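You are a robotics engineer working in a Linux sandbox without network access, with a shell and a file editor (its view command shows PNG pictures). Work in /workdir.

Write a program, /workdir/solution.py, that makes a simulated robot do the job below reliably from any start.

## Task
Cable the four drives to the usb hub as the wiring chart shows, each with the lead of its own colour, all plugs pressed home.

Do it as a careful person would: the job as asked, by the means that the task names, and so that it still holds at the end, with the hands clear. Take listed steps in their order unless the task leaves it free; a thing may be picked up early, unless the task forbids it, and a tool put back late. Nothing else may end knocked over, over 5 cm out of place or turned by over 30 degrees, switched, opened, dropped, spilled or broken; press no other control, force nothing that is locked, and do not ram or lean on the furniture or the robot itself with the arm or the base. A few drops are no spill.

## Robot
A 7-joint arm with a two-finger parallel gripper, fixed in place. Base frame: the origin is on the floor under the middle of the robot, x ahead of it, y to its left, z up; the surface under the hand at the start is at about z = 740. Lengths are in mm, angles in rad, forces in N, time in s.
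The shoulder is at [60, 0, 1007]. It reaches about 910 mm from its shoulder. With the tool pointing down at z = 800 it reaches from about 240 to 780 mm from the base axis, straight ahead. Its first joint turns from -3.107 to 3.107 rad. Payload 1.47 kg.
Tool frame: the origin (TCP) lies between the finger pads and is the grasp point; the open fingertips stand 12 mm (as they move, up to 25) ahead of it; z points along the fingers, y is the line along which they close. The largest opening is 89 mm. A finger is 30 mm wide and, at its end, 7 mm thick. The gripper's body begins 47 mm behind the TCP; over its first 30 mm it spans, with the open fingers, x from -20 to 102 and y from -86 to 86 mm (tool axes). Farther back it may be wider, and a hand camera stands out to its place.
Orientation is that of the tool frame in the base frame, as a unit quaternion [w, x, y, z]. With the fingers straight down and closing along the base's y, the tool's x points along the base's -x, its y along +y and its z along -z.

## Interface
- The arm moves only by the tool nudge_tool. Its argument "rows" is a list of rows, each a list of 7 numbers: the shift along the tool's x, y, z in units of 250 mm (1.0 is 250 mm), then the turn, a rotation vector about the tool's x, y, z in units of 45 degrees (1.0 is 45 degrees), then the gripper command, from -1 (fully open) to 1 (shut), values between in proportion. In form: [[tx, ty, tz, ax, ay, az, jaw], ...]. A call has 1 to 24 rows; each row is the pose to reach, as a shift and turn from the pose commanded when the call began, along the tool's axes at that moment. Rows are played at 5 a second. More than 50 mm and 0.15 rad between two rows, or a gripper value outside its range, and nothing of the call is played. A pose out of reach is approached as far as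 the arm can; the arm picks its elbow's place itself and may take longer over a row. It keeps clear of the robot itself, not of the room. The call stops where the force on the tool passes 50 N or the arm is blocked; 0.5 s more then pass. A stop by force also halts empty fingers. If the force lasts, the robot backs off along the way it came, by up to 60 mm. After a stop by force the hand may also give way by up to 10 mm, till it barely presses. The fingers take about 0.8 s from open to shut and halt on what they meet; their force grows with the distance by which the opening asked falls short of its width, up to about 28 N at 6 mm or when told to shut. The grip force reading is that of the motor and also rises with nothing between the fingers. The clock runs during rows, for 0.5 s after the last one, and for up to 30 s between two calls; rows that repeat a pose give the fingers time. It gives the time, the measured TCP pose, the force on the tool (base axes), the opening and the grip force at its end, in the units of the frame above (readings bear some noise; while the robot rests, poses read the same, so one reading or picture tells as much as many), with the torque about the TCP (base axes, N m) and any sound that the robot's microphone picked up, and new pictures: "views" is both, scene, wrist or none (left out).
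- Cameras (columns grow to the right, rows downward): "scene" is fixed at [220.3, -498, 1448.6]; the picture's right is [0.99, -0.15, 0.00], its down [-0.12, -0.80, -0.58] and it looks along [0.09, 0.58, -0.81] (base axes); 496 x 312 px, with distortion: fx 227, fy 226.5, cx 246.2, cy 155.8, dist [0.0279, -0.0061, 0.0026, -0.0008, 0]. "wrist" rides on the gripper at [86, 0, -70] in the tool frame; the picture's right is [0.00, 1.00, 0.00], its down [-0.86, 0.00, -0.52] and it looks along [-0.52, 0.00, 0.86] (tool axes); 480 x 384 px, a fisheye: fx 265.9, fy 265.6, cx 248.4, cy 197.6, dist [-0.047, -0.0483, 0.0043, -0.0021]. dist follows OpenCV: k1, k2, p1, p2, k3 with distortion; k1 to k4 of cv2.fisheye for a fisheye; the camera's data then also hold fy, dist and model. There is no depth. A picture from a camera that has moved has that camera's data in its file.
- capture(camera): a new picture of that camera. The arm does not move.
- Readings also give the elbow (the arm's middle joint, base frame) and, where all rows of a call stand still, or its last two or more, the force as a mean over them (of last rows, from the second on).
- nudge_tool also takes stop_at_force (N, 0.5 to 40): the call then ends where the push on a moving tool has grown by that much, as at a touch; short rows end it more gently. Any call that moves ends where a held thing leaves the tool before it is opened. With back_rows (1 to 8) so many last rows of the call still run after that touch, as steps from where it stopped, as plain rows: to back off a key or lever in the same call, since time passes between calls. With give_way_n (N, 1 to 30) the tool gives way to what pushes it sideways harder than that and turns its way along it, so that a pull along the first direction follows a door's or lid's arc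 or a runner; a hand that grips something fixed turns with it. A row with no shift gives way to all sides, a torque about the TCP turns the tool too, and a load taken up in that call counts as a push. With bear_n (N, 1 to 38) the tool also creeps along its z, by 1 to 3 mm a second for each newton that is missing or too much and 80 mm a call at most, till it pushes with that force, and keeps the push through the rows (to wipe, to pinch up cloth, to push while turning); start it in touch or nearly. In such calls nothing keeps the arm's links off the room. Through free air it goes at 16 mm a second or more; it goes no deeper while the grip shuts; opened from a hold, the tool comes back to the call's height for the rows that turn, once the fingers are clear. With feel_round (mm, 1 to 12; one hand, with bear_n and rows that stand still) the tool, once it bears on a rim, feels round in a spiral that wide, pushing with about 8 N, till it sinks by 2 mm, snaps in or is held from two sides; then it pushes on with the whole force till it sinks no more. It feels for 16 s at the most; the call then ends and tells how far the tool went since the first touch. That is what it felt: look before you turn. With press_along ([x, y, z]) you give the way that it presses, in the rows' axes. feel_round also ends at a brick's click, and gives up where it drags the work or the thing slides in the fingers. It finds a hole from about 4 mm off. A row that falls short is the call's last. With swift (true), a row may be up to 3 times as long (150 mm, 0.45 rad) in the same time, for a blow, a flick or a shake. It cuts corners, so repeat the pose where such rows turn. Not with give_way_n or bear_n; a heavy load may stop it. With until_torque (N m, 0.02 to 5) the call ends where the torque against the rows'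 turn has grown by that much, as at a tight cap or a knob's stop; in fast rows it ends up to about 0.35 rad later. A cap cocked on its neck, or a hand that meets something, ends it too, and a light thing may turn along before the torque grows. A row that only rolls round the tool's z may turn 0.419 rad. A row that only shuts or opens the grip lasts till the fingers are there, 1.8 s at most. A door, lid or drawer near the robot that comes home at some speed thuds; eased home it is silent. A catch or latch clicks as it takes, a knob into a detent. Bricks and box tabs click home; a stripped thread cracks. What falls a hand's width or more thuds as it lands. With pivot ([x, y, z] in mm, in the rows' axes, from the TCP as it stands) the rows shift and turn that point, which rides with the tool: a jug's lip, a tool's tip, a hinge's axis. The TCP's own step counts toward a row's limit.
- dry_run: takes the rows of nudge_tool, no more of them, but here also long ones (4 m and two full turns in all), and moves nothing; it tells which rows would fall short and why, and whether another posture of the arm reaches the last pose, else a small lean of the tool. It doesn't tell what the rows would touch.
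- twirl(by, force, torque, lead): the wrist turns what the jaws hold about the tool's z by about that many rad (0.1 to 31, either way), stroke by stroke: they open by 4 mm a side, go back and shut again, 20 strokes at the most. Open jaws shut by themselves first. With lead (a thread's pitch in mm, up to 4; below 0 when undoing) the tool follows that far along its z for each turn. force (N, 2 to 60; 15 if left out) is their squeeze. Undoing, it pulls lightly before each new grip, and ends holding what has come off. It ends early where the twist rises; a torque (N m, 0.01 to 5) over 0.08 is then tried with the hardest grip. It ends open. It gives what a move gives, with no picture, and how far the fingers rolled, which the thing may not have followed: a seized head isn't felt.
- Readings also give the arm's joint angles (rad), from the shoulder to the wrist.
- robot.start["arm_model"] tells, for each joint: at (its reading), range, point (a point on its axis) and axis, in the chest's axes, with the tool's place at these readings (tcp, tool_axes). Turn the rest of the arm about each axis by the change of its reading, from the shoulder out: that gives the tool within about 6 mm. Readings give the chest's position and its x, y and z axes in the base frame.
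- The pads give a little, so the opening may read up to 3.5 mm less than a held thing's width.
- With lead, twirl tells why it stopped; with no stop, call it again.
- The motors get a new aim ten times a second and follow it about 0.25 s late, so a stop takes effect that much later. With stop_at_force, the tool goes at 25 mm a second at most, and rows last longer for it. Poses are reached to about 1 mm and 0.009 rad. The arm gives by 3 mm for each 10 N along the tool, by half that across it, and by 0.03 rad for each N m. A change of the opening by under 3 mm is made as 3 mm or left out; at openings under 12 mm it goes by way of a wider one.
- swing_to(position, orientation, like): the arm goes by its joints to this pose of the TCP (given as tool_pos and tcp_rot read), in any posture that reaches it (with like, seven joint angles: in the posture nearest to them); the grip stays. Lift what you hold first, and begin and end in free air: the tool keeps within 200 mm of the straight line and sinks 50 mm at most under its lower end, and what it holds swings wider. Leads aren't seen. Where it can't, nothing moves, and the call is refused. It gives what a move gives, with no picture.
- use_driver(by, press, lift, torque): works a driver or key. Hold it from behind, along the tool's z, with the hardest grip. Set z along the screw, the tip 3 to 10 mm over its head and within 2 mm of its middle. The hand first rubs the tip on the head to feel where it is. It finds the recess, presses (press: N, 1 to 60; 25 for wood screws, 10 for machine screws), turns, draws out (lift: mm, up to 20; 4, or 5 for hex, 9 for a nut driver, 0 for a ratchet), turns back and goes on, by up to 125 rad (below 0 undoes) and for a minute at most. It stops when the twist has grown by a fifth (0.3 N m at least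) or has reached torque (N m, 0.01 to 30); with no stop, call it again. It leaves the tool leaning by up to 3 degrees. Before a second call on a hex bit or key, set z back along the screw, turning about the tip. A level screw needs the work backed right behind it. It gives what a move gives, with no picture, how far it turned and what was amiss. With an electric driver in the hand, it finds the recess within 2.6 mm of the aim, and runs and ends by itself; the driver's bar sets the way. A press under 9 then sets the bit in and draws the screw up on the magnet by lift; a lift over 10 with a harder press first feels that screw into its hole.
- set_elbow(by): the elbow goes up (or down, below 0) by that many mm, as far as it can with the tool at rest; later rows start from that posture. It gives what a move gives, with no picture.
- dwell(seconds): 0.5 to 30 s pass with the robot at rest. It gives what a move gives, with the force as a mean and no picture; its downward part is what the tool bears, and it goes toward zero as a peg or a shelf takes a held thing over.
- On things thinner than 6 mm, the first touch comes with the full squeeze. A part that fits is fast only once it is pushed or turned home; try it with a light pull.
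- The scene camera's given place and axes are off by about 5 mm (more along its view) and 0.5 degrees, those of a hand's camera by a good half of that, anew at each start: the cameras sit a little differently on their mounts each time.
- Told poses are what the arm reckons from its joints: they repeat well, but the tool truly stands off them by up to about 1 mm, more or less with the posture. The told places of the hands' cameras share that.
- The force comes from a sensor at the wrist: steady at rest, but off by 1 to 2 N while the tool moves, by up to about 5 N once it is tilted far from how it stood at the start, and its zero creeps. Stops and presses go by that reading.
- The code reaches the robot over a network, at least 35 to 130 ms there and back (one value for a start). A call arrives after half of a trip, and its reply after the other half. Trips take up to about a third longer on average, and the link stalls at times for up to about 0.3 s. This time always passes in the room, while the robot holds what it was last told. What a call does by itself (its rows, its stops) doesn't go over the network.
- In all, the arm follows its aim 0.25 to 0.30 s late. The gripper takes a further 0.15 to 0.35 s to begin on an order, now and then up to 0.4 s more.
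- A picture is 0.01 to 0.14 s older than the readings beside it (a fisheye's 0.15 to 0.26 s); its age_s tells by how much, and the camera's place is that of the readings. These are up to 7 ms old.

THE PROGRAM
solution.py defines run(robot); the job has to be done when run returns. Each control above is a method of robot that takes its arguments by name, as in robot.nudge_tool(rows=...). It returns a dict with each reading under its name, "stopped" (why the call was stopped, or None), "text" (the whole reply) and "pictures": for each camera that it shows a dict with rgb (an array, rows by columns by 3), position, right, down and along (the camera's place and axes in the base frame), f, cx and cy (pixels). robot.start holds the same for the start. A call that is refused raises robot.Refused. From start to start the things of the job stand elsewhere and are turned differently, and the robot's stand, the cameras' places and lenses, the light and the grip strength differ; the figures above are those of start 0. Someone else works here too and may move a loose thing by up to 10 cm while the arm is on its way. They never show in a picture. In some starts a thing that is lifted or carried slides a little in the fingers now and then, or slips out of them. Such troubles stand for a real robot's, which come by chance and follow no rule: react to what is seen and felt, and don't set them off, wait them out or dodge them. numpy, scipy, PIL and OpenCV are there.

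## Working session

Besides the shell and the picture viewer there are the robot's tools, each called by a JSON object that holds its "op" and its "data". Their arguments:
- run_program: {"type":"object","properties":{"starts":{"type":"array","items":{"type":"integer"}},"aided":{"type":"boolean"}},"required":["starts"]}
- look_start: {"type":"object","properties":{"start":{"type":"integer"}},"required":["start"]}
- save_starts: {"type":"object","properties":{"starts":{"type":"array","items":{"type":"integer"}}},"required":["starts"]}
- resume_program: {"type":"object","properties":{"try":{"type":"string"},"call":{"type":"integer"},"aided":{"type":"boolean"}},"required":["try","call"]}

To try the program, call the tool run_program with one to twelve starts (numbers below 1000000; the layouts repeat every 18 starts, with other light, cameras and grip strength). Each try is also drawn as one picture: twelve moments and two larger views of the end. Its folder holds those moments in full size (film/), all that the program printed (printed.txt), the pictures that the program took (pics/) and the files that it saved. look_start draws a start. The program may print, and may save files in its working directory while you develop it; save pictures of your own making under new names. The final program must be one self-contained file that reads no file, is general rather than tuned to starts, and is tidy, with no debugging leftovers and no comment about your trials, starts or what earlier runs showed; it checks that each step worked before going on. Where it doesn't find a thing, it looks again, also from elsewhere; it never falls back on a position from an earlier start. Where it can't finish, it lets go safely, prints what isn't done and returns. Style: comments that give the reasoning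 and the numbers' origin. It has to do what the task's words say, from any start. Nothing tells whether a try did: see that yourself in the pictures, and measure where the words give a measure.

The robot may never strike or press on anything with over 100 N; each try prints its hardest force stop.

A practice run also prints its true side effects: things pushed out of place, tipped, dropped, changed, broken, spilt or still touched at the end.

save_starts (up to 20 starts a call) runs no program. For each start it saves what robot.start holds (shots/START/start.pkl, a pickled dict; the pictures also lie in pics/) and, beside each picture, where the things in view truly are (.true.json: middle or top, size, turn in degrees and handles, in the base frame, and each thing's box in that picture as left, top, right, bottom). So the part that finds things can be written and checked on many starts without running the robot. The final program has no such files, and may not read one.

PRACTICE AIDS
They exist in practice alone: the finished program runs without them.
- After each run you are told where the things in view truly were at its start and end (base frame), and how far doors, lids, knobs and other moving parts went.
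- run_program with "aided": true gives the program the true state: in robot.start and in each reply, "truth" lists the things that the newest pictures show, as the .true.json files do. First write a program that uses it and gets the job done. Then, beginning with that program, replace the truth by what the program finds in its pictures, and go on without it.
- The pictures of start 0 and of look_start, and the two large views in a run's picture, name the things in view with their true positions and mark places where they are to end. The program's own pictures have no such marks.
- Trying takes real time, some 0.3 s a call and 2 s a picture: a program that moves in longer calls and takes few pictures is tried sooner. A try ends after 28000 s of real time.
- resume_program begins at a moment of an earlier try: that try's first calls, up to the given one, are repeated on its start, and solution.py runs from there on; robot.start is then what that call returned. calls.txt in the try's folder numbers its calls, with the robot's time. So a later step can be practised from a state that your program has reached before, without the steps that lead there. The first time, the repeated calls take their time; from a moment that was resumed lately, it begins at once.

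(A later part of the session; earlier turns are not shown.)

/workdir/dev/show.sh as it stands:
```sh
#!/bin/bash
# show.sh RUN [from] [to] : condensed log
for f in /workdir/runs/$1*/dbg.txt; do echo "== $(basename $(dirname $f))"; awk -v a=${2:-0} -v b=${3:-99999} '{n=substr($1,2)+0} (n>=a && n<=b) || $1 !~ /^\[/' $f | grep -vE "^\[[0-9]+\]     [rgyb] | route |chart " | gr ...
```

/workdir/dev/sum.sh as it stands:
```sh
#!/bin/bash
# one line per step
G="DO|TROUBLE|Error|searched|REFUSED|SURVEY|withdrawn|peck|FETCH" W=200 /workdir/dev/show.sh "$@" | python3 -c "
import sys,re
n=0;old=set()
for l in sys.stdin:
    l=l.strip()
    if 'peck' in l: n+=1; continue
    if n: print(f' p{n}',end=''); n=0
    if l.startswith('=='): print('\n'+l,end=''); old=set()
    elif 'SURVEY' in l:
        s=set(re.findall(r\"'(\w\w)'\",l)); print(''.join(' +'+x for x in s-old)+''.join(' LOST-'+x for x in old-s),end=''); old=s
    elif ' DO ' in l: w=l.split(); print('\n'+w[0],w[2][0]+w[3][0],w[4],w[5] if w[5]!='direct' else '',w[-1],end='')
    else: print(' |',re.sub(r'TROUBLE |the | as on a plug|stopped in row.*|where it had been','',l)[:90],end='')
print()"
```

{"op": "run_program", "data": {"starts": [208,210,212,213,214,215,199,204], "aided": true}}

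```text
start 208: the program ran to its end; ended at 2251 s after 1346 calls; force stops 0; side effects: none; picture: runs/036_start208/film.png
truly, at the start (base frame, mm): red usb lead middle [355.0, 356.0, 743.0]; red usb plug middle [238.0, 253.0, 744.0], turned -44.0 degrees; red usb plug middle [452.0, 477.0, 744.0], turned -44.0 degrees; yellow usb lead middle [118.0, 633.0, 743.0]; yellow usb plug middle [34.0, 502.0, 744.0], turned -37.0 degrees; yellow usb plug middle [222.0, 749.0, 744.0], turned -37.0 degrees; green usb lead middle [196.0, 565.0, 743.0]; green usb plug middle [75.0, 467.0, 744.0], turned -56.0 degrees; green usb plug middle [331.0, 643.0, 744.0], turned -56.0 degrees; blue usb lead middle [422.0, 311.0, 743.0]; blue usb plug middle [321.0, 194.0, 744.0], turned -36.0 degrees; blue usb plug middle [504.0, 443.0, 744.0], turned -36.0 degrees; drive bank middle [298.0, 479.0, 785.0], turned -47.0 degrees; usb hub middle [186.0, 393.0, 764.0], turned -55.0 degrees; power pack middle [509.0, 297.0, 753.0], turned 49.0 degrees; wiring chart middle [434.0, 738.0, 873.0], turned -45.0 degrees
truly, at the end (base frame, mm): red usb lead middle [243.0, 422.0, 860.0]; red usb plug middle [232.0, 503.0, 843.0], turned -135.0 degrees; red usb plug middle [195.0, 373.0, 801.0], turned 35.0 degrees; yellow usb lead middle [206.0, 493.0, 847.0]; yellow usb plug middle [147.0, 443.0, 801.0], turned -144.0 degrees; yellow usb plug middle [260.0, 473.0, 843.0], turned -137.0 degrees; green usb lead middle [236.0, 402.0, 864.0]; green usb plug middle [289.0, 442.0, 843.0], turned 43.0 degrees; green usb plug middle [219.0, 339.0, 801.0], turned -143.0 degrees; blue usb lead middle [237.0, 439.0, 842.0]; blue usb plug middle [318.0, 412.0, 843.0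], turned 44.0 degrees; blue usb plug middle [171.0, 408.0, 801.0], turned 33.0 degrees; usb hub middle [186.0, 393.0, 764.0], turned -55.0 degrees; drive bank middle [298.0, 479.0, 785.0], turned -47.0 degrees
truly, parts that move: brown card box left side turns from 90 (shut) to 0 (open) degrees: 0 at the start, 0 to 0 on the way, 0 at the end; brown card box left front ear turns from 90 (shut) to 0 (open) degrees: -0 at the start, -0 to -0 on the way, -0 at the end; brown card box left back ear turns from 90 (shut) to 0 (open) degrees: 0 at the start, 0 to 0 on the way, 0 at the end; brown card box left lid wing turns from 90 (shut) to 0 (open) degrees: 0 at the start, 0 to 0 on the way, 0 at the end; brown card box inner wall turns from 90 (shut) to 0 (open) degrees: 0 at the start, 0 to 0 on the way, 0 at the end; brown card box wall top turns from 90 (shut) to 0 (open) degrees: -0 at the start, -0 to -0 on the way, -0 at the end; brown card box front wall turns from 90 (shut) to 0 (open) degrees: -0 at the start, -0 to -0 on the way, -0 at the end; brown card box back wall turns from 90 (shut) to 0 (open) degrees: -0 at the start, -0 to -0 on the way, -0 at the end
Trying again: the fingers are 3 mm apart, not 6 mm as on a plug.
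Trying again: a move ended early (stopped in row 2: the held thing left the tool; the commanded pose is now the measured one).
A view was left out: a pose was not reached.
All eight plugs are home.
real 2628 cpu 194

start 210: the program ran to its end; ended at 2441 s after 1569 calls; force stops 0; side effects: none; picture: runs/036_start210/film.png
truly, at the start (base frame, mm): red usb lead middle [451.0, 347.0, 743.0]; red usb plug middle [335.0, 244.0, 744.0], turned -44.0 degrees; red usb plug middle [549.0, 468.0, 744.0], turned -44.0 degrees; yellow usb lead middle [228.0, 570.0, 743.0]; yellow usb plug middle [133.0, 447.0, 744.0], turned -42.0 degrees; yellow usb plug middle [341.0, 676.0, 744.0], turned -42.0 degrees; green usb lead middle [255.0, 535.0, 743.0]; green usb plug middle [157.0, 414.0, 744.0], turned -44.0 degrees; green usb plug middle [371.0, 638.0, 744.0], turned -44.0 degrees; blue usb lead middle [520.0, 322.0, 743.0]; blue usb plug middle [417.0, 207.0, 744.0], turned -37.0 degrees; blue usb plug middle [604.0, 454.0, 744.0], turned -37.0 degrees; usb hub middle [291.0, 365.0, 764.0], turned -43.0 degrees; drive bank middle [392.0, 467.0, 785.0], turned -45.0 degrees
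truly, at the end (base frame, mm): red usb lead middle [333.0, 416.0, 844.0]; red usb plug middle [325.0, 488.0, 843.0], turned -133.0 degrees; red usb plug middle [303.0, 347.0, 801.0], turned 47.0 degrees; yellow usb lead middle [282.0, 460.0, 837.0]; yellow usb plug middle [355.0, 459.0, 843.0], turned 44.0 degrees; yellow usb plug middle [242.0, 405.0, 801.0], turned -135.0 degrees; green usb lead middle [384.0, 353.0, 879.0]; green usb plug middle [385.0, 429.0, 843.0], turned 46.0 degrees; green usb plug middle [334.0, 319.0, 801.0], turned 48.0 degrees; blue usb lead middle [332.0, 417.0, 845.0]; blue usb plug middle [414.0, 400.0, 843.0], turned 46.0 degrees; blue usb plug middle [273.0, 376.0, 801.0], turned 46.0 degrees; usb hub middle [291.0, 365.0, 764.0], turned -43.0 degrees; drive bank middle [392.0, 467.0, 785.0], turned -45.0 degrees
truly, parts that move: brown card box left side turns from 90 (shut) to 0 (open) degrees: 0 at the start, 0 to 0 on the way, 0 at the end; brown card box left front ear turns from 90 (shut) to 0 (open) degrees: -0 at the start, -0 to -0 on the way, -0 at the end; brown card box left back ear turns from 90 (shut) to 0 (open) degrees: 0 at the start, 0 to 0 on the way, 0 at the end; brown card box left lid wing turns from 90 (shut) to 0 (open) degrees: 0 at the start, 0 to 0 on the way, 0 at the end; brown card box inner wall turns from 90 (shut) to 0 (open) degrees: 0 at the start, 0 to 0 on the way, 0 at the end; brown card box wall top turns from 90 (shut) to 0 (open) degrees: -0 at the start, -0 to -0 on the way, -0 at the end; brown card box front wall turns from 90 (shut) to 0 (open) degrees: -0 at the start, -0 to -0 on the way, -0 at the end; door lever turns from 0 (shut) to 40 (open) degrees: -0 at the start, -0 to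 -0 on the way, -0 at the end
Trying again: a move ended early (stopped in row 2: the held thing left the tool; the commanded pose is now the measured one).
Trying again: the green plug did not go in.
All eight plugs are home.
real 3246 cpu 174

start 212: the program ran to its end; ended at 4176 s after 2698 calls; force stops 0; side effects: none; picture: runs/036_start212/film.png
truly, at the start (base frame, mm): red usb lead middle [481.0, -131.0, 743.0]; red usb plug middle [326.0, -119.0, 744.0], turned -90.0 degrees; red usb plug middle [636.0, -118.0, 744.0], turned -90.0 degrees; yellow usb lead middle [489.0, 184.0, 743.0]; yellow usb plug middle [334.0, 178.0, 744.0], turned -92.0 degrees; yellow usb plug middle [643.0, 165.0, 744.0], turned -92.0 degrees; green usb lead middle [467.0, 121.0, 743.0]; green usb plug middle [311.0, 113.0, 744.0], turned -92.0 degrees; green usb plug middle [621.0, 103.0, 744.0], turned -92.0 degrees; blue usb lead middle [458.0, -213.0, 743.0]; blue usb plug middle [303.0, -226.0, 744.0], turned -81.0 degrees; blue usb plug middle [609.0, -176.0, 744.0], turned -81.0 degrees; power pack middle [520.0, -300.0, 753.0], turned 4.0 degrees; brown card box left side middle [447.0, -377.0, 741.0], turned to 0.0 degrees (shut 90.0, open 0.0); brown card box left front ear middle [349.0, -377.0, 741.0], turned to -0.0 degrees (shut 90.0, open 0.0); brown card box left back ear middle [542.0, -377.0, 741.0], turned to 0.0 degrees (shut 90.0, open 0.0)
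truly, at the end (base frame, mm): red usb lead middle [429.0, 3.0, 856.0]; red usb plug middle [468.0, 58.0, 843.0], turned -175.0 degrees; red usb plug middle [355.0, -27.0, 801.0], turned -2.0 degrees; yellow usb lead middle [438.0, 70.0, 851.0]; yellow usb plug middle [357.0, 57.0, 801.0], turned -179.0 degrees; yellow usb plug middle [472.0, 17.0, 843.0], turned -175.0 degrees; green usb lead middle [279.0, -5.0, 777.0]; green usb plug middle [353.0, -68.0, 801.0], turned 179.0 degrees; blue usb lead middle [427.0, -33.0, 859.0]; blue usb plug middle [478.0, -67.0, 843.0], turned 7.0 degrees; blue usb plug middle [355.0, 15.0, 801.0], turned 0.0 degrees; door lever middle [89.0, 522.0, 1021.0], turned to -0.0 degrees (shut 0.0, open 40.0); usb hub middle [359.0, -6.0, 764.0], turned -91.0 degrees
truly, parts that move: brown card box left side turns from 90 (shut) to 0 (open) degrees: 0 at the start, 0 to 0 on the way, 0 at the end; brown card box left front ear turns from 90 (shut) to 0 (open) degrees: -0 at the start, -0 to -0 on the way, -0 at the end; brown card box left back ear turns from 90 (shut) to 0 (open) degrees: 0 at the start, 0 to 0 on the way, 0 at the end; door lever turns from 0 (shut) to 40 (open) degrees: -0 at the start, -0 to -0 on the way, -0 at the end; brown card box wall top turns from 90 (shut) to 0 (open) degrees: -0 at the start, -0 to -0 on the way, -0 at the end; brown card box left lid wing turns from 90 (shut) to 0 (open) degrees: 0 at the start, 0 to 0 on the way, 0 at the end; brown card box front wall turns from 90 (shut) to 0 (open) degrees: -0 at the start, -0 to -0 on the way, -0 at the end; brown card box inner wall turns from 90 (shut) to 0 (open) degrees: 0 at the start, 0 to 0 on the way, 0 at the end
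Trying again: the yellow lead was not lifted (stopped in row 7: the held thing left the tool; the commanded pose is now the measured one).
Trying again: the plug has tipped over in the fingers.
Trying again: the fingers are 9 mm apart, not 16 mm as on a plug.
Trying again: a move ended early (stopped in row 3: the held thing left the tool; the commanded pose is now the measured one).
Trying again: the fingers are 10 mm apart, not 6 mm as on a plug.
Trying again: the fingers are 9 mm apart, not 6 mm as on a plug.
Trying again: the fingers are 9 mm apart, not 6 mm as on a plug.
Trying again: the fingers are 9 mm apart, not 6 mm as on a plug.
Trying again: the fingers are 9 mm apart, not 6 mm as on a plug.
Trying again: the fingers are 9 mm apart, not 6 mm as on a plug.
Trying again: the fingers are 9 mm apart, not 6 mm as on a plug.
A view was left out: a pose is out of reach.
Trying again: the fingers are 4 mm apart, not 6 mm as on a plug.
A view was left out: a pose is out of reach.
Trying again: the hand met something.
Trying again: the green lead cannot be taken.
Trying again: the green lead cannot be taken.
Trying again: the green lead cannot be taken.
Trying again: the green lead cannot be taken.
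Trying again: the green lead cannot be taken.
Trying again: the green lead cannot be taken.
Trying again: the green lead cannot be taken.
Trying again: the green lead cannot be taken.
Not done: green lead to the bank.
real 4650 cpu 342

start 213: the program ran to its end; ended at 2586 s after 1509 calls; force stops 1, the hardest at 50 N; side effects: none; picture: runs/036_start213/film.png
truly, at the start (base frame, mm): red usb lead middle [361.0, 362.0, 743.0]; red usb plug middle [242.0, 262.0, 744.0], turned -45.0 degrees; red usb plug middle [462.0, 480.0, 744.0], turned -45.0 degrees; yellow usb lead middle [97.0, 610.0, 743.0]; yellow usb plug middle [17.0, 476.0, 744.0], turned -35.0 degrees; yellow usb plug middle [196.0, 729.0, 744.0], turned -35.0 degrees; green usb lead middle [152.0, 565.0, 743.0]; green usb plug middle [51.0, 446.0, 744.0], turned -45.0 degrees; green usb plug middle [270.0, 666.0, 744.0], turned -45.0 degrees; blue usb lead middle [386.0, 332.0, 743.0]; blue usb plug middle [270.0, 229.0, 744.0], turned -44.0 degrees; blue usb plug middle [485.0, 452.0, 744.0], turned -44.0 degrees; power pack middle [509.0, 297.0, 753.0], turned 49.0 degrees; brown card box left side middle [512.0, 191.0, 741.0], turned to 0.0 degrees (shut 90.0, open 0.0); brown card box left back ear middle [579.0, 258.0, 741.0], turned to 0.0 degrees (shut 90.0, open 0.0); brown card box left front ear middle [443.0, 122.0, 741.0], turned to -0.0 degrees (shut 90.0, open 0.0)
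truly, at the end (base frame, mm): red usb lead middle [220.0, 437.0, 847.0]; red usb plug middle [226.0, 515.0, 843.0], turned -135.0 degrees; red usb plug middle [211.0, 382.0, 801.0], turned 47.0 degrees; yellow usb lead middle [176.0, 491.0, 877.0]; yellow usb plug middle [149.0, 439.0, 801.0], turned 48.0 degrees; yellow usb plug middle [254.0, 484.0, 843.0], turned -135.0 degrees; green usb lead middle [229.0, 428.0, 856.0]; green usb plug middle [283.0, 453.0, 843.0], turned 41.0 degrees; green usb plug middle [241.0, 353.0, 801.0], turned -132.0 degrees; blue usb lead middle [261.0, 440.0, 841.0]; blue usb plug middle [311.0, 423.0, 843.0], turned 43.0 degrees; blue usb plug middle [179.0, 411.0, 801.0], turned 48.0 degrees; usb hub middle [198.0, 399.0, 764.0], turned -43.0 degrees; drive bank middle [292.0, 490.0, 785.0], turned -47.0 degrees
truly, parts that move: brown card box left side turns from 90 (shut) to 0 (open) degrees: 0 at the start, 0 to 0 on the way, 0 at the end; brown card box left back ear turns from 90 (shut) to 0 (open) degrees: 0 at the start, 0 to 0 on the way, 0 at the end; brown card box left front ear turns from 90 (shut) to 0 (open) degrees: -0 at the start, -0 to -0 on the way, -0 at the end; brown card box left lid wing turns from 90 (shut) to 0 (open) degrees: 0 at the start, 0 to 0 on the way, 0 at the end; brown card box wall top turns from 90 (shut) to 0 (open) degrees: -0 at the start, -0 to -0 on the way, -0 at the end; brown card box front wall turns from 90 (shut) to 0 (open) degrees: -0 at the start, -0 to -0 on the way, -0 at the end; brown card box inner wall turns from 90 (shut) to 0 (open) degrees: 0 at the start, 0 to 0 on the way, 0 at the end
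Trying again: the plug has tipped over in the fingers.
A view was left out: a move ended early (stopped in row 1: the arm was blocked (arm near the robot's body); the commanded pose is now the measured one).
All eight plugs are home.
real 3243 cpu 200

start 214: the program ran to its end; ended at 2060 s after 1235 calls; force stops 0; side effects: none; picture: runs/036_start214/film.png
truly, at the start (base frame, mm): red usb lead middle [470.0, 30.0, 743.0]; red usb plug middle [315.0, 21.0, 744.0], turned -82.0 degrees; red usb plug middle [622.0, 65.0, 744.0], turned -82.0 degrees; yellow usb lead middle [453.0, 349.0, 743.0]; yellow usb plug middle [299.0, 327.0, 744.0], turned -89.0 degrees; yellow usb plug middle [607.0, 340.0, 744.0], turned -94.0 degrees; green usb lead middle [441.0, 350.0, 744.0]; green usb plug middle [289.0, 370.0, 744.0], turned -98.0 degrees; green usb plug middle [585.0, 296.0, 744.0], turned -104.0 degrees; blue usb lead middle [444.0, -56.0, 743.0]; blue usb plug middle [289.0, -44.0, 744.0], turned -90.0 degrees; blue usb plug middle [599.0, -42.0, 744.0], turned -90.0 degrees; drive bank middle [509.0, 152.0, 785.0], turned -97.0 degrees; usb hub middle [374.0, 157.0, 764.0], turned -92.0 degrees; power pack middle [520.0, -150.0, 753.0], turned 4.0 degrees; wiring chart middle [784.0, 165.0, 873.0], turned -83.0 degrees
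truly, at the end (base frame, mm): red usb lead middle [409.0, 206.0, 850.0]; red usb plug middle [485.0, 218.0, 843.0], turned 171.0 degrees; red usb plug middle [369.0, 136.0, 801.0], turned 178.0 degrees; yellow usb lead middle [457.0, 224.0, 842.0]; yellow usb plug middle [372.0, 220.0, 801.0], turned 179.0 degrees; yellow usb plug middle [480.0, 177.0, 843.0], turned 174.0 degrees; green usb lead middle [415.0, 78.0, 887.0]; green usb plug middle [475.0, 135.0, 843.0], turned 175.0 degrees; green usb plug middle [369.0, 94.0, 801.0], turned 0.0 degrees; blue usb lead middle [452.0, 156.0, 857.0]; blue usb plug middle [470.0, 93.0, 843.0], turned -5.0 degrees; blue usb plug middle [371.0, 179.0, 801.0], turned -2.0 degrees; usb hub middle [374.0, 157.0, 764.0], turned -92.0 degrees; drive bank middle [509.0, 152.0, 785.0], turned -97.0 degrees
truly, parts that move: brown card box left side turns from 90 (shut) to 0 (open) degrees: 0 at the start, 0 to 0 on the way, 0 at the end; brown card box left front ear turns from 90 (shut) to 0 (open) degrees: -0 at the start, -0 to -0 on the way, -0 at the end; brown card box left back ear turns from 90 (shut) to 0 (open) degrees: 0 at the start, 0 to 0 on the way, 0 at the end; brown card box left lid wing turns from 90 (shut) to 0 (open) degrees: 0 at the start, 0 to 0 on the way, 0 at the end; brown card box front wall turns from 90 (shut) to 0 (open) degrees: -0 at the start, -0 to -0 on the way, -0 at the end; brown card box wall top turns from 90 (shut) to 0 (open) degrees: -0 at the start, -0 to -0 on the way, -0 at the end; brown card box inner wall turns from 90 (shut) to 0 (open) degrees: 0 at the start, 0 to 0 on the way, 0 at the end
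A view was left out: a pose is out of reach.
A view was left out: a pose is out of reach.
Trying again: the blue lead was not lifted (stopped in row 8: the held thing left the tool; the commanded pose is now the measured one).
A view was left out: a pose is out of reach.
All eight plugs are home.
real 2510 cpu 170

start 215: the program ran to its end; ended at 2282 s after 1348 calls; force stops 0; side effects: none; picture: runs/036_start215/film.png
truly, at the start (base frame, mm): red usb lead middle [472.0, 355.0, 743.0]; red usb plug middle [353.0, 253.0, 744.0], turned -45.0 degrees; red usb plug middle [572.0, 473.0, 744.0], turned -45.0 degrees; yellow usb lead middle [268.0, 621.0, 743.0]; yellow usb plug middle [159.0, 509.0, 744.0], turned -49.0 degrees; yellow usb plug middle [393.0, 713.0, 744.0], turned -49.0 degrees; green usb lead middle [278.0, 538.0, 743.0]; green usb plug middle [190.0, 410.0, 744.0], turned -39.0 degrees; green usb plug middle [386.0, 650.0, 744.0], turned -39.0 degrees; blue usb lead middle [525.0, 316.0, 743.0]; blue usb plug middle [399.0, 225.0, 744.0], turned -50.0 degrees; blue usb plug middle [635.0, 426.0, 744.0], turned -50.0 degrees; brown card box left front ear middle [584.0, 122.0, 741.0], turned to -0.0 degrees (shut 90.0, open 0.0); brown card box inner wall middle [634.0, 5.0, 741.0], turned to 0.0 degrees (shut 90.0, open 0.0); brown card box wall top middle [652.0, 22.0, 741.0], turned to -0.0 degrees (shut 90.0, open 0.0); brown card box left side middle [653.0, 191.0, 741.0], turned to 0.0 degrees (shut 90.0, open 0.0)
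truly, at the end (base frame, mm): red usb lead middle [372.0, 445.0, 850.0]; red usb plug middle [356.0, 523.0, 843.0], turned -134.0 degrees; red usb plug middle [340.0, 383.0, 801.0], turned 47.0 degrees; yellow usb lead middle [331.0, 511.0, 856.0]; yellow usb plug middle [280.0, 441.0, 801.0], turned -132.0 degrees; yellow usb plug middle [386.0, 493.0, 843.0], turned -134.0 degrees; green usb lead middle [386.0, 412.0, 855.0]; green usb plug middle [371.0, 354.0, 801.0], turned 47.0 degrees; green usb plug middle [415.0, 464.0, 843.0], turned -134.0 degrees; blue usb lead middle [392.0, 422.0, 841.0]; blue usb plug middle [445.0, 434.0, 843.0], turned 44.0 degrees; blue usb plug middle [310.0, 412.0, 801.0], turned 47.0 degrees; usb hub middle [328.0, 400.0, 764.0], turned -44.0 degrees; drive bank middle [423.0, 501.0, 785.0], turned -45.0 degrees
truly, parts that move: brown card box left front ear turns from 90 (shut) to 0 (open) degrees: -0 at the start, -0 to -0 on the way, -0 at the end; brown card box inner wall turns from 90 (shut) to 0 (open) degrees: 0 at the start, 0 to 0 on the way, 0 at the end; brown card box wall top turns from 90 (shut) to 0 (open) degrees: -0 at the start, -0 to -0 on the way, -0 at the end; brown card box left side turns from 90 (shut) to 0 (open) degrees: 0 at the start, 0 to 0 on the way, 0 at the end; brown card box left back ear turns from 90 (shut) to 0 (open) degrees: 0 at the start, 0 to 0 on the way, 0 at the end; brown card box left lid wing turns from 90 (shut) to 0 (open) degrees: 0 at the start, 0 to 0 on the way, 0 at the end; brown card box front wall turns from 90 (shut) to 0 (open) degrees: -0 at the start, -0 to -0 on the way, -0 at the end; door lever turns from 0 (shut) to 40 (open) degrees: -0 at the start, -0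 to -0 on the way, -0 at the end
Trying again: a move ended early (stopped in row 3: the held thing left the tool; the commanded pose is now the measured one).
All eight plugs are home.
real 2678 cpu 165

start 199: the program ran to its end; ended at 2432 s after 1470 calls; force stops 0; side effects: none; picture: runs/036_start199/film.png
truly, at the start (base frame, mm): red usb lead middle [414.0, 427.0, 743.0]; red usb plug middle [297.0, 325.0, 744.0], turned -44.0 degrees; red usb plug middle [513.0, 546.0, 744.0], turned -44.0 degrees; yellow usb lead middle [169.0, 659.0, 743.0]; yellow usb plug middle [62.0, 546.0, 744.0], turned -48.0 degrees; yellow usb plug middle [293.0, 752.0, 744.0], turned -48.0 degrees; green usb lead middle [234.0, 591.0, 743.0]; green usb plug middle [162.0, 458.0, 744.0], turned -33.0 degrees; green usb plug middle [331.0, 717.0, 744.0], turned -33.0 degrees; blue usb lead middle [487.0, 380.0, 743.0]; blue usb plug middle [362.0, 288.0, 744.0], turned -49.0 degrees; blue usb plug middle [596.0, 491.0, 744.0], turned -49.0 degrees; usb hub middle [268.0, 484.0, 764.0], turned -47.0 degrees; drive bank middle [370.0, 575.0, 785.0], turned -45.0 degrees
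truly, at the end (base frame, mm): red usb lead middle [298.0, 512.0, 885.0]; red usb plug middle [279.0, 467.0, 801.0], turned -135.0 degrees; red usb plug middle [303.0, 597.0, 843.0], turned -133.0 degrees; yellow usb lead middle [276.0, 589.0, 838.0]; yellow usb plug middle [221.0, 528.0, 801.0], turned -135.0 degrees; yellow usb plug middle [333.0, 567.0, 843.0], turned -133.0 degrees; green usb lead middle [346.0, 475.0, 880.0]; green usb plug middle [362.0, 538.0, 843.0], turned 43.0 degrees; blue usb lead middle [335.0, 508.0, 843.0]; blue usb plug middle [392.0, 508.0, 843.0], turned 45.0 degrees; blue usb plug middle [250.0, 497.0, 801.0], turned 43.0 degrees; usb hub middle [268.0, 485.0, 764.0], turned -47.0 degrees; drive bank middle [370.0, 575.0, 785.0], turned -45.0 degrees
truly, parts that move: brown card box left front ear turns from 90 (shut) to 0 (open) degrees: -0 at the start, -0 to -0 on the way, -0 at the end; door lever turns from 0 (shut) to 40 (open) degrees: -0 at the start, -0 to -0 on the way, -0 at the end; brown card box left back ear turns from 90 (shut) to 0 (open) degrees: 0 at the start, 0 to 0 on the way, 0 at the end; brown card box left side turns from 90 (shut) to 0 (open) degrees: 0 at the start, 0 to 0 on the way, 0 at the end; brown card box left lid wing turns from 90 (shut) to 0 (open) degrees: 0 at the start, 0 to 0 on the way, 0 at the end; brown card box wall top turns from 90 (shut) to 0 (open) degrees: -0 at the start, -0 to -0 on the way, -0 at the end; brown card box inner wall turns from 90 (shut) to 0 (open) degrees: 0 at the start, 0 to 0 on the way, 0 at the end; brown card box front wall turns from 90 (shut) to 0 (open) degrees: -0 at the start, -0 to -0 on the way, -0 at the end
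Trying again: a move ended early (stopped in row 5: the held thing left the tool; the commanded pose is now the measured one).
Trying again: the yellow lead was not lifted (stopped in row 5: the held thing left the tool; the commanded pose is now the measured one).
All eight plugs are home.
real 2955 cpu 174

start 204: the program ran to its end; ended at 2370 s after 1417 calls; force stops 0; side effects: none; picture: runs/036_start204/film.png
truly, at the start (base frame, mm): red usb lead middle [393.0, 371.0, 743.0]; red usb plug middle [266.0, 281.0, 744.0], turned -50.0 degrees; red usb plug middle [504.0, 480.0, 744.0], turned -50.0 degrees; yellow usb lead middle [167.0, 633.0, 743.0]; yellow usb plug middle [55.0, 525.0, 744.0], turned -51.0 degrees; yellow usb plug middle [294.0, 722.0, 744.0], turned -50.0 degrees; green usb lead middle [222.0, 533.0, 743.0]; green usb plug middle [137.0, 403.0, 744.0], turned -38.0 degrees; green usb plug middle [326.0, 648.0, 744.0], turned -38.0 degrees; blue usb lead middle [499.0, 338.0, 743.0]; blue usb plug middle [404.0, 216.0, 744.0], turned -33.0 degrees; blue usb plug middle [574.0, 475.0, 744.0], turned -33.0 degrees; usb hub middle [270.0, 411.0, 764.0], turned -45.0 degrees; drive bank middle [366.0, 505.0, 785.0], turned -43.0 degrees; power pack middle [580.0, 297.0, 753.0], turned 49.0 degrees; brown card box left front ear middle [514.0, 122.0, 741.0], turned to -0.0 degrees (shut 90.0, open 0.0)
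truly, at the end (base frame, mm): red usb lead middle [322.0, 441.0, 851.0]; red usb plug middle [282.0, 394.0, 801.0], turned -133.0 degrees; red usb plug middle [299.0, 525.0, 843.0], turned 47.0 degrees; yellow usb lead middle [263.0, 510.0, 867.0]; yellow usb plug middle [222.0, 453.0, 801.0], turned -134.0 degrees; yellow usb plug middle [329.0, 497.0, 843.0], turned -133.0 degrees; green usb lead middle [336.0, 416.0, 851.0]; green usb plug middle [312.0, 364.0, 801.0], turned 47.0 degrees; green usb plug middle [360.0, 468.0, 843.0], turned -132.0 degrees; blue usb lead middle [335.0, 441.0, 851.0]; blue usb plug middle [390.0, 439.0, 843.0], turned 48.0 degrees; blue usb plug middle [252.0, 424.0, 801.0], turned 44.0 degrees; usb hub middle [270.0, 411.0, 764.0], turned -45.0 degrees; drive bank middle [366.0, 505.0, 785.0], turned -43.0 degrees
truly, parts that move: brown card box left front ear turns from 90 (shut) to 0 (open) degrees: -0 at the start, -0 to -0 on the way, -0 at the end; brown card box left side turns from 90 (shut) to 0 (open) degrees: 0 at the start, 0 to 0 on the way, 0 at the end; brown card box left back ear turns from 90 (shut) to 0 (open) degrees: 0 at the start, 0 to 0 on the way, 0 at the end; brown card box left lid wing turns from 90 (shut) to 0 (open) degrees: 0 at the start, 0 to 0 on the way, 0 at the end; brown card box wall top turns from 90 (shut) to 0 (open) degrees: -0 at the start, -0 to -0 on the way, -0 at the end; brown card box inner wall turns from 90 (shut) to 0 (open) degrees: 0 at the start, 0 to 0 on the way, 0 at the end; brown card box front wall turns from 90 (shut) to 0 (open) degrees: -0 at the start, -0 to -0 on the way, -0 at the end
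Trying again: the yellow plug slipped: the fingers are 3 mm apart.
Trying again: a move ended early (stopped in row 8: the held thing left the tool; the commanded pose is now the measured one).
Trying again: the green plug was not felt to be home.
All eight plugs are home.
real 2936 cpu 185
```

```bash
cd /workdir && ls && cp -r src src_036 && wc -l src/* && dev/sum.sh 036_start212 | head -150
```

```text
__pycache__
dev
lay.py
pics
runs
shots
solution.py
src
src_030
src_031
src_032
src_035
src_v1
start0
v
   176 src/a_head.py
   221 src/b_view.py
   440 src/c_bench.py
   215 src/d_arm.py
   446 src/e_plan.py
   573 src/f_job.py
  2071 total

== 036_start212
[72] yb N45/4a0  1 | [97] yellow lead was not lifted (
[126] bh N45/4a0  -1 p1 +bh
[208] bb N15/12a0  1 p3 +bb
[337] yb N52/4a0  1 p1 +yb
[442] yP N45/21a0 bank 2.7
[495] yh N30/18a0  -1 p1 +yh
[556] rS B0/4a0  0
[608] rh N52/4a0  -1 p1 +rh
[701] rb N0/4a0  -1 p1 +rb
[767] rP N45/21a2 bank 4.2
[811] gS B0/4a0  0
[864] gh N58/4a0  -1 p4 | [1065] plug has tipped over in fingers
[1095] rP N38/20a2 bank 4.2
[1134] rP N38/20a0 hub 0.2
[1178] yP N68/8a0 bank 0.5
[1222] yP N58/4a2 hub 0.4
[1263] bP N38/20a0 bank 0.1
[1306] bP N38/20a2 hub 4.3
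[1347] gS B15/4a0  0 | [1368] fingers are 9 mm apart, not 16 mm
[1394] gS B-20/7a3  1
[1447] gS B0/7a3  1
[1503] gh N68/8a0  -1 | [1527] a move ended early (
[1554] gh N45/4a0  1 | [1571] fingers are 10 mm apart, not 6 mm
[1599] gS B0/7b3  1
[1652] gh N52/4a0  1 | [1668] fingers are 9 mm apart, not 6 mm
[1695] gh N58/4a0  -1 | [1713] fingers are 9 mm apart, not 6 mm
[1741] gh N52/4a0  1 | [1761] fingers are 9 mm apart, not 6 mm
[1786] gS B15/7b3  0
[1839] gh N45/4a0  1 | [1856] fingers are 9 mm apart, not 6 mm
[1879] gh N58/4a0  -1 | [1900] fingers are 9 mm apart, not 6 mm
[1925] gh N52/4a0  1 | [1941] fingers are 9 mm apart, not 6 mm
[1969] gS B30/7a3  1
[2017] gS B15/7a3  1
[2063] gF - fetch 0 | [2063] FETCH green 0.5 [-232.8 98.9 29.5] [-215. 90. 70.]
[2098] gF - fetch 0 | [2098] FETCH green 0.7 [-236.1 96.9 26.8] [-215. 90. 70.]
[2132] gF - fetch 0 | [2132] FETCH green 1.5 [-274.7 95.8 25.5] [-215. 90. 70.]
[2166] gS B30/7b3  0
[2213] gS B40/7a3  1
[2259] gS B50/7a3  0
[2310] gh N45/4a0  1 p2 | [2415] searched bank [0.5 -0. 0. ] 11 +gh | [2415] inspect a pose is out of reach
[2423] gb N38/20a1  -1 | [2444] fingers are 4 mm apart, not 6 mm | [2468] searched hub [0.2 0.2 0. ] 11 | [2468] inspect a pose is out of reach
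[2474] gb N45/21a1  -1 | [2489] hand met something
[2515] gF - fetch 0 | [2515] green lead cannot be taken | [2532] searched hub [0.5 0. 0. ] 11
[2534] gF - fetch 0 | [2534] green lead cannot be taken
[2558] gF - fetch 0 | [2558] green lead cannot be taken
[2580] gF - fetch 0 | [2580] green lead cannot be taken
[2600] gF - fetch 0 | [2600] green lead cannot be taken | [2623] searched hub [0.4 0.1 0. ] 11
[2625] gF - fetch 0 | [2625] green lead cannot be taken
[2649] gF - fetch 0 | [2649] green lead cannot be taken | [2668] searched hub [-0.3 0. 0. ] 12
[2670] gF - fetch 0 | [2670] green lead cannot be taken
```

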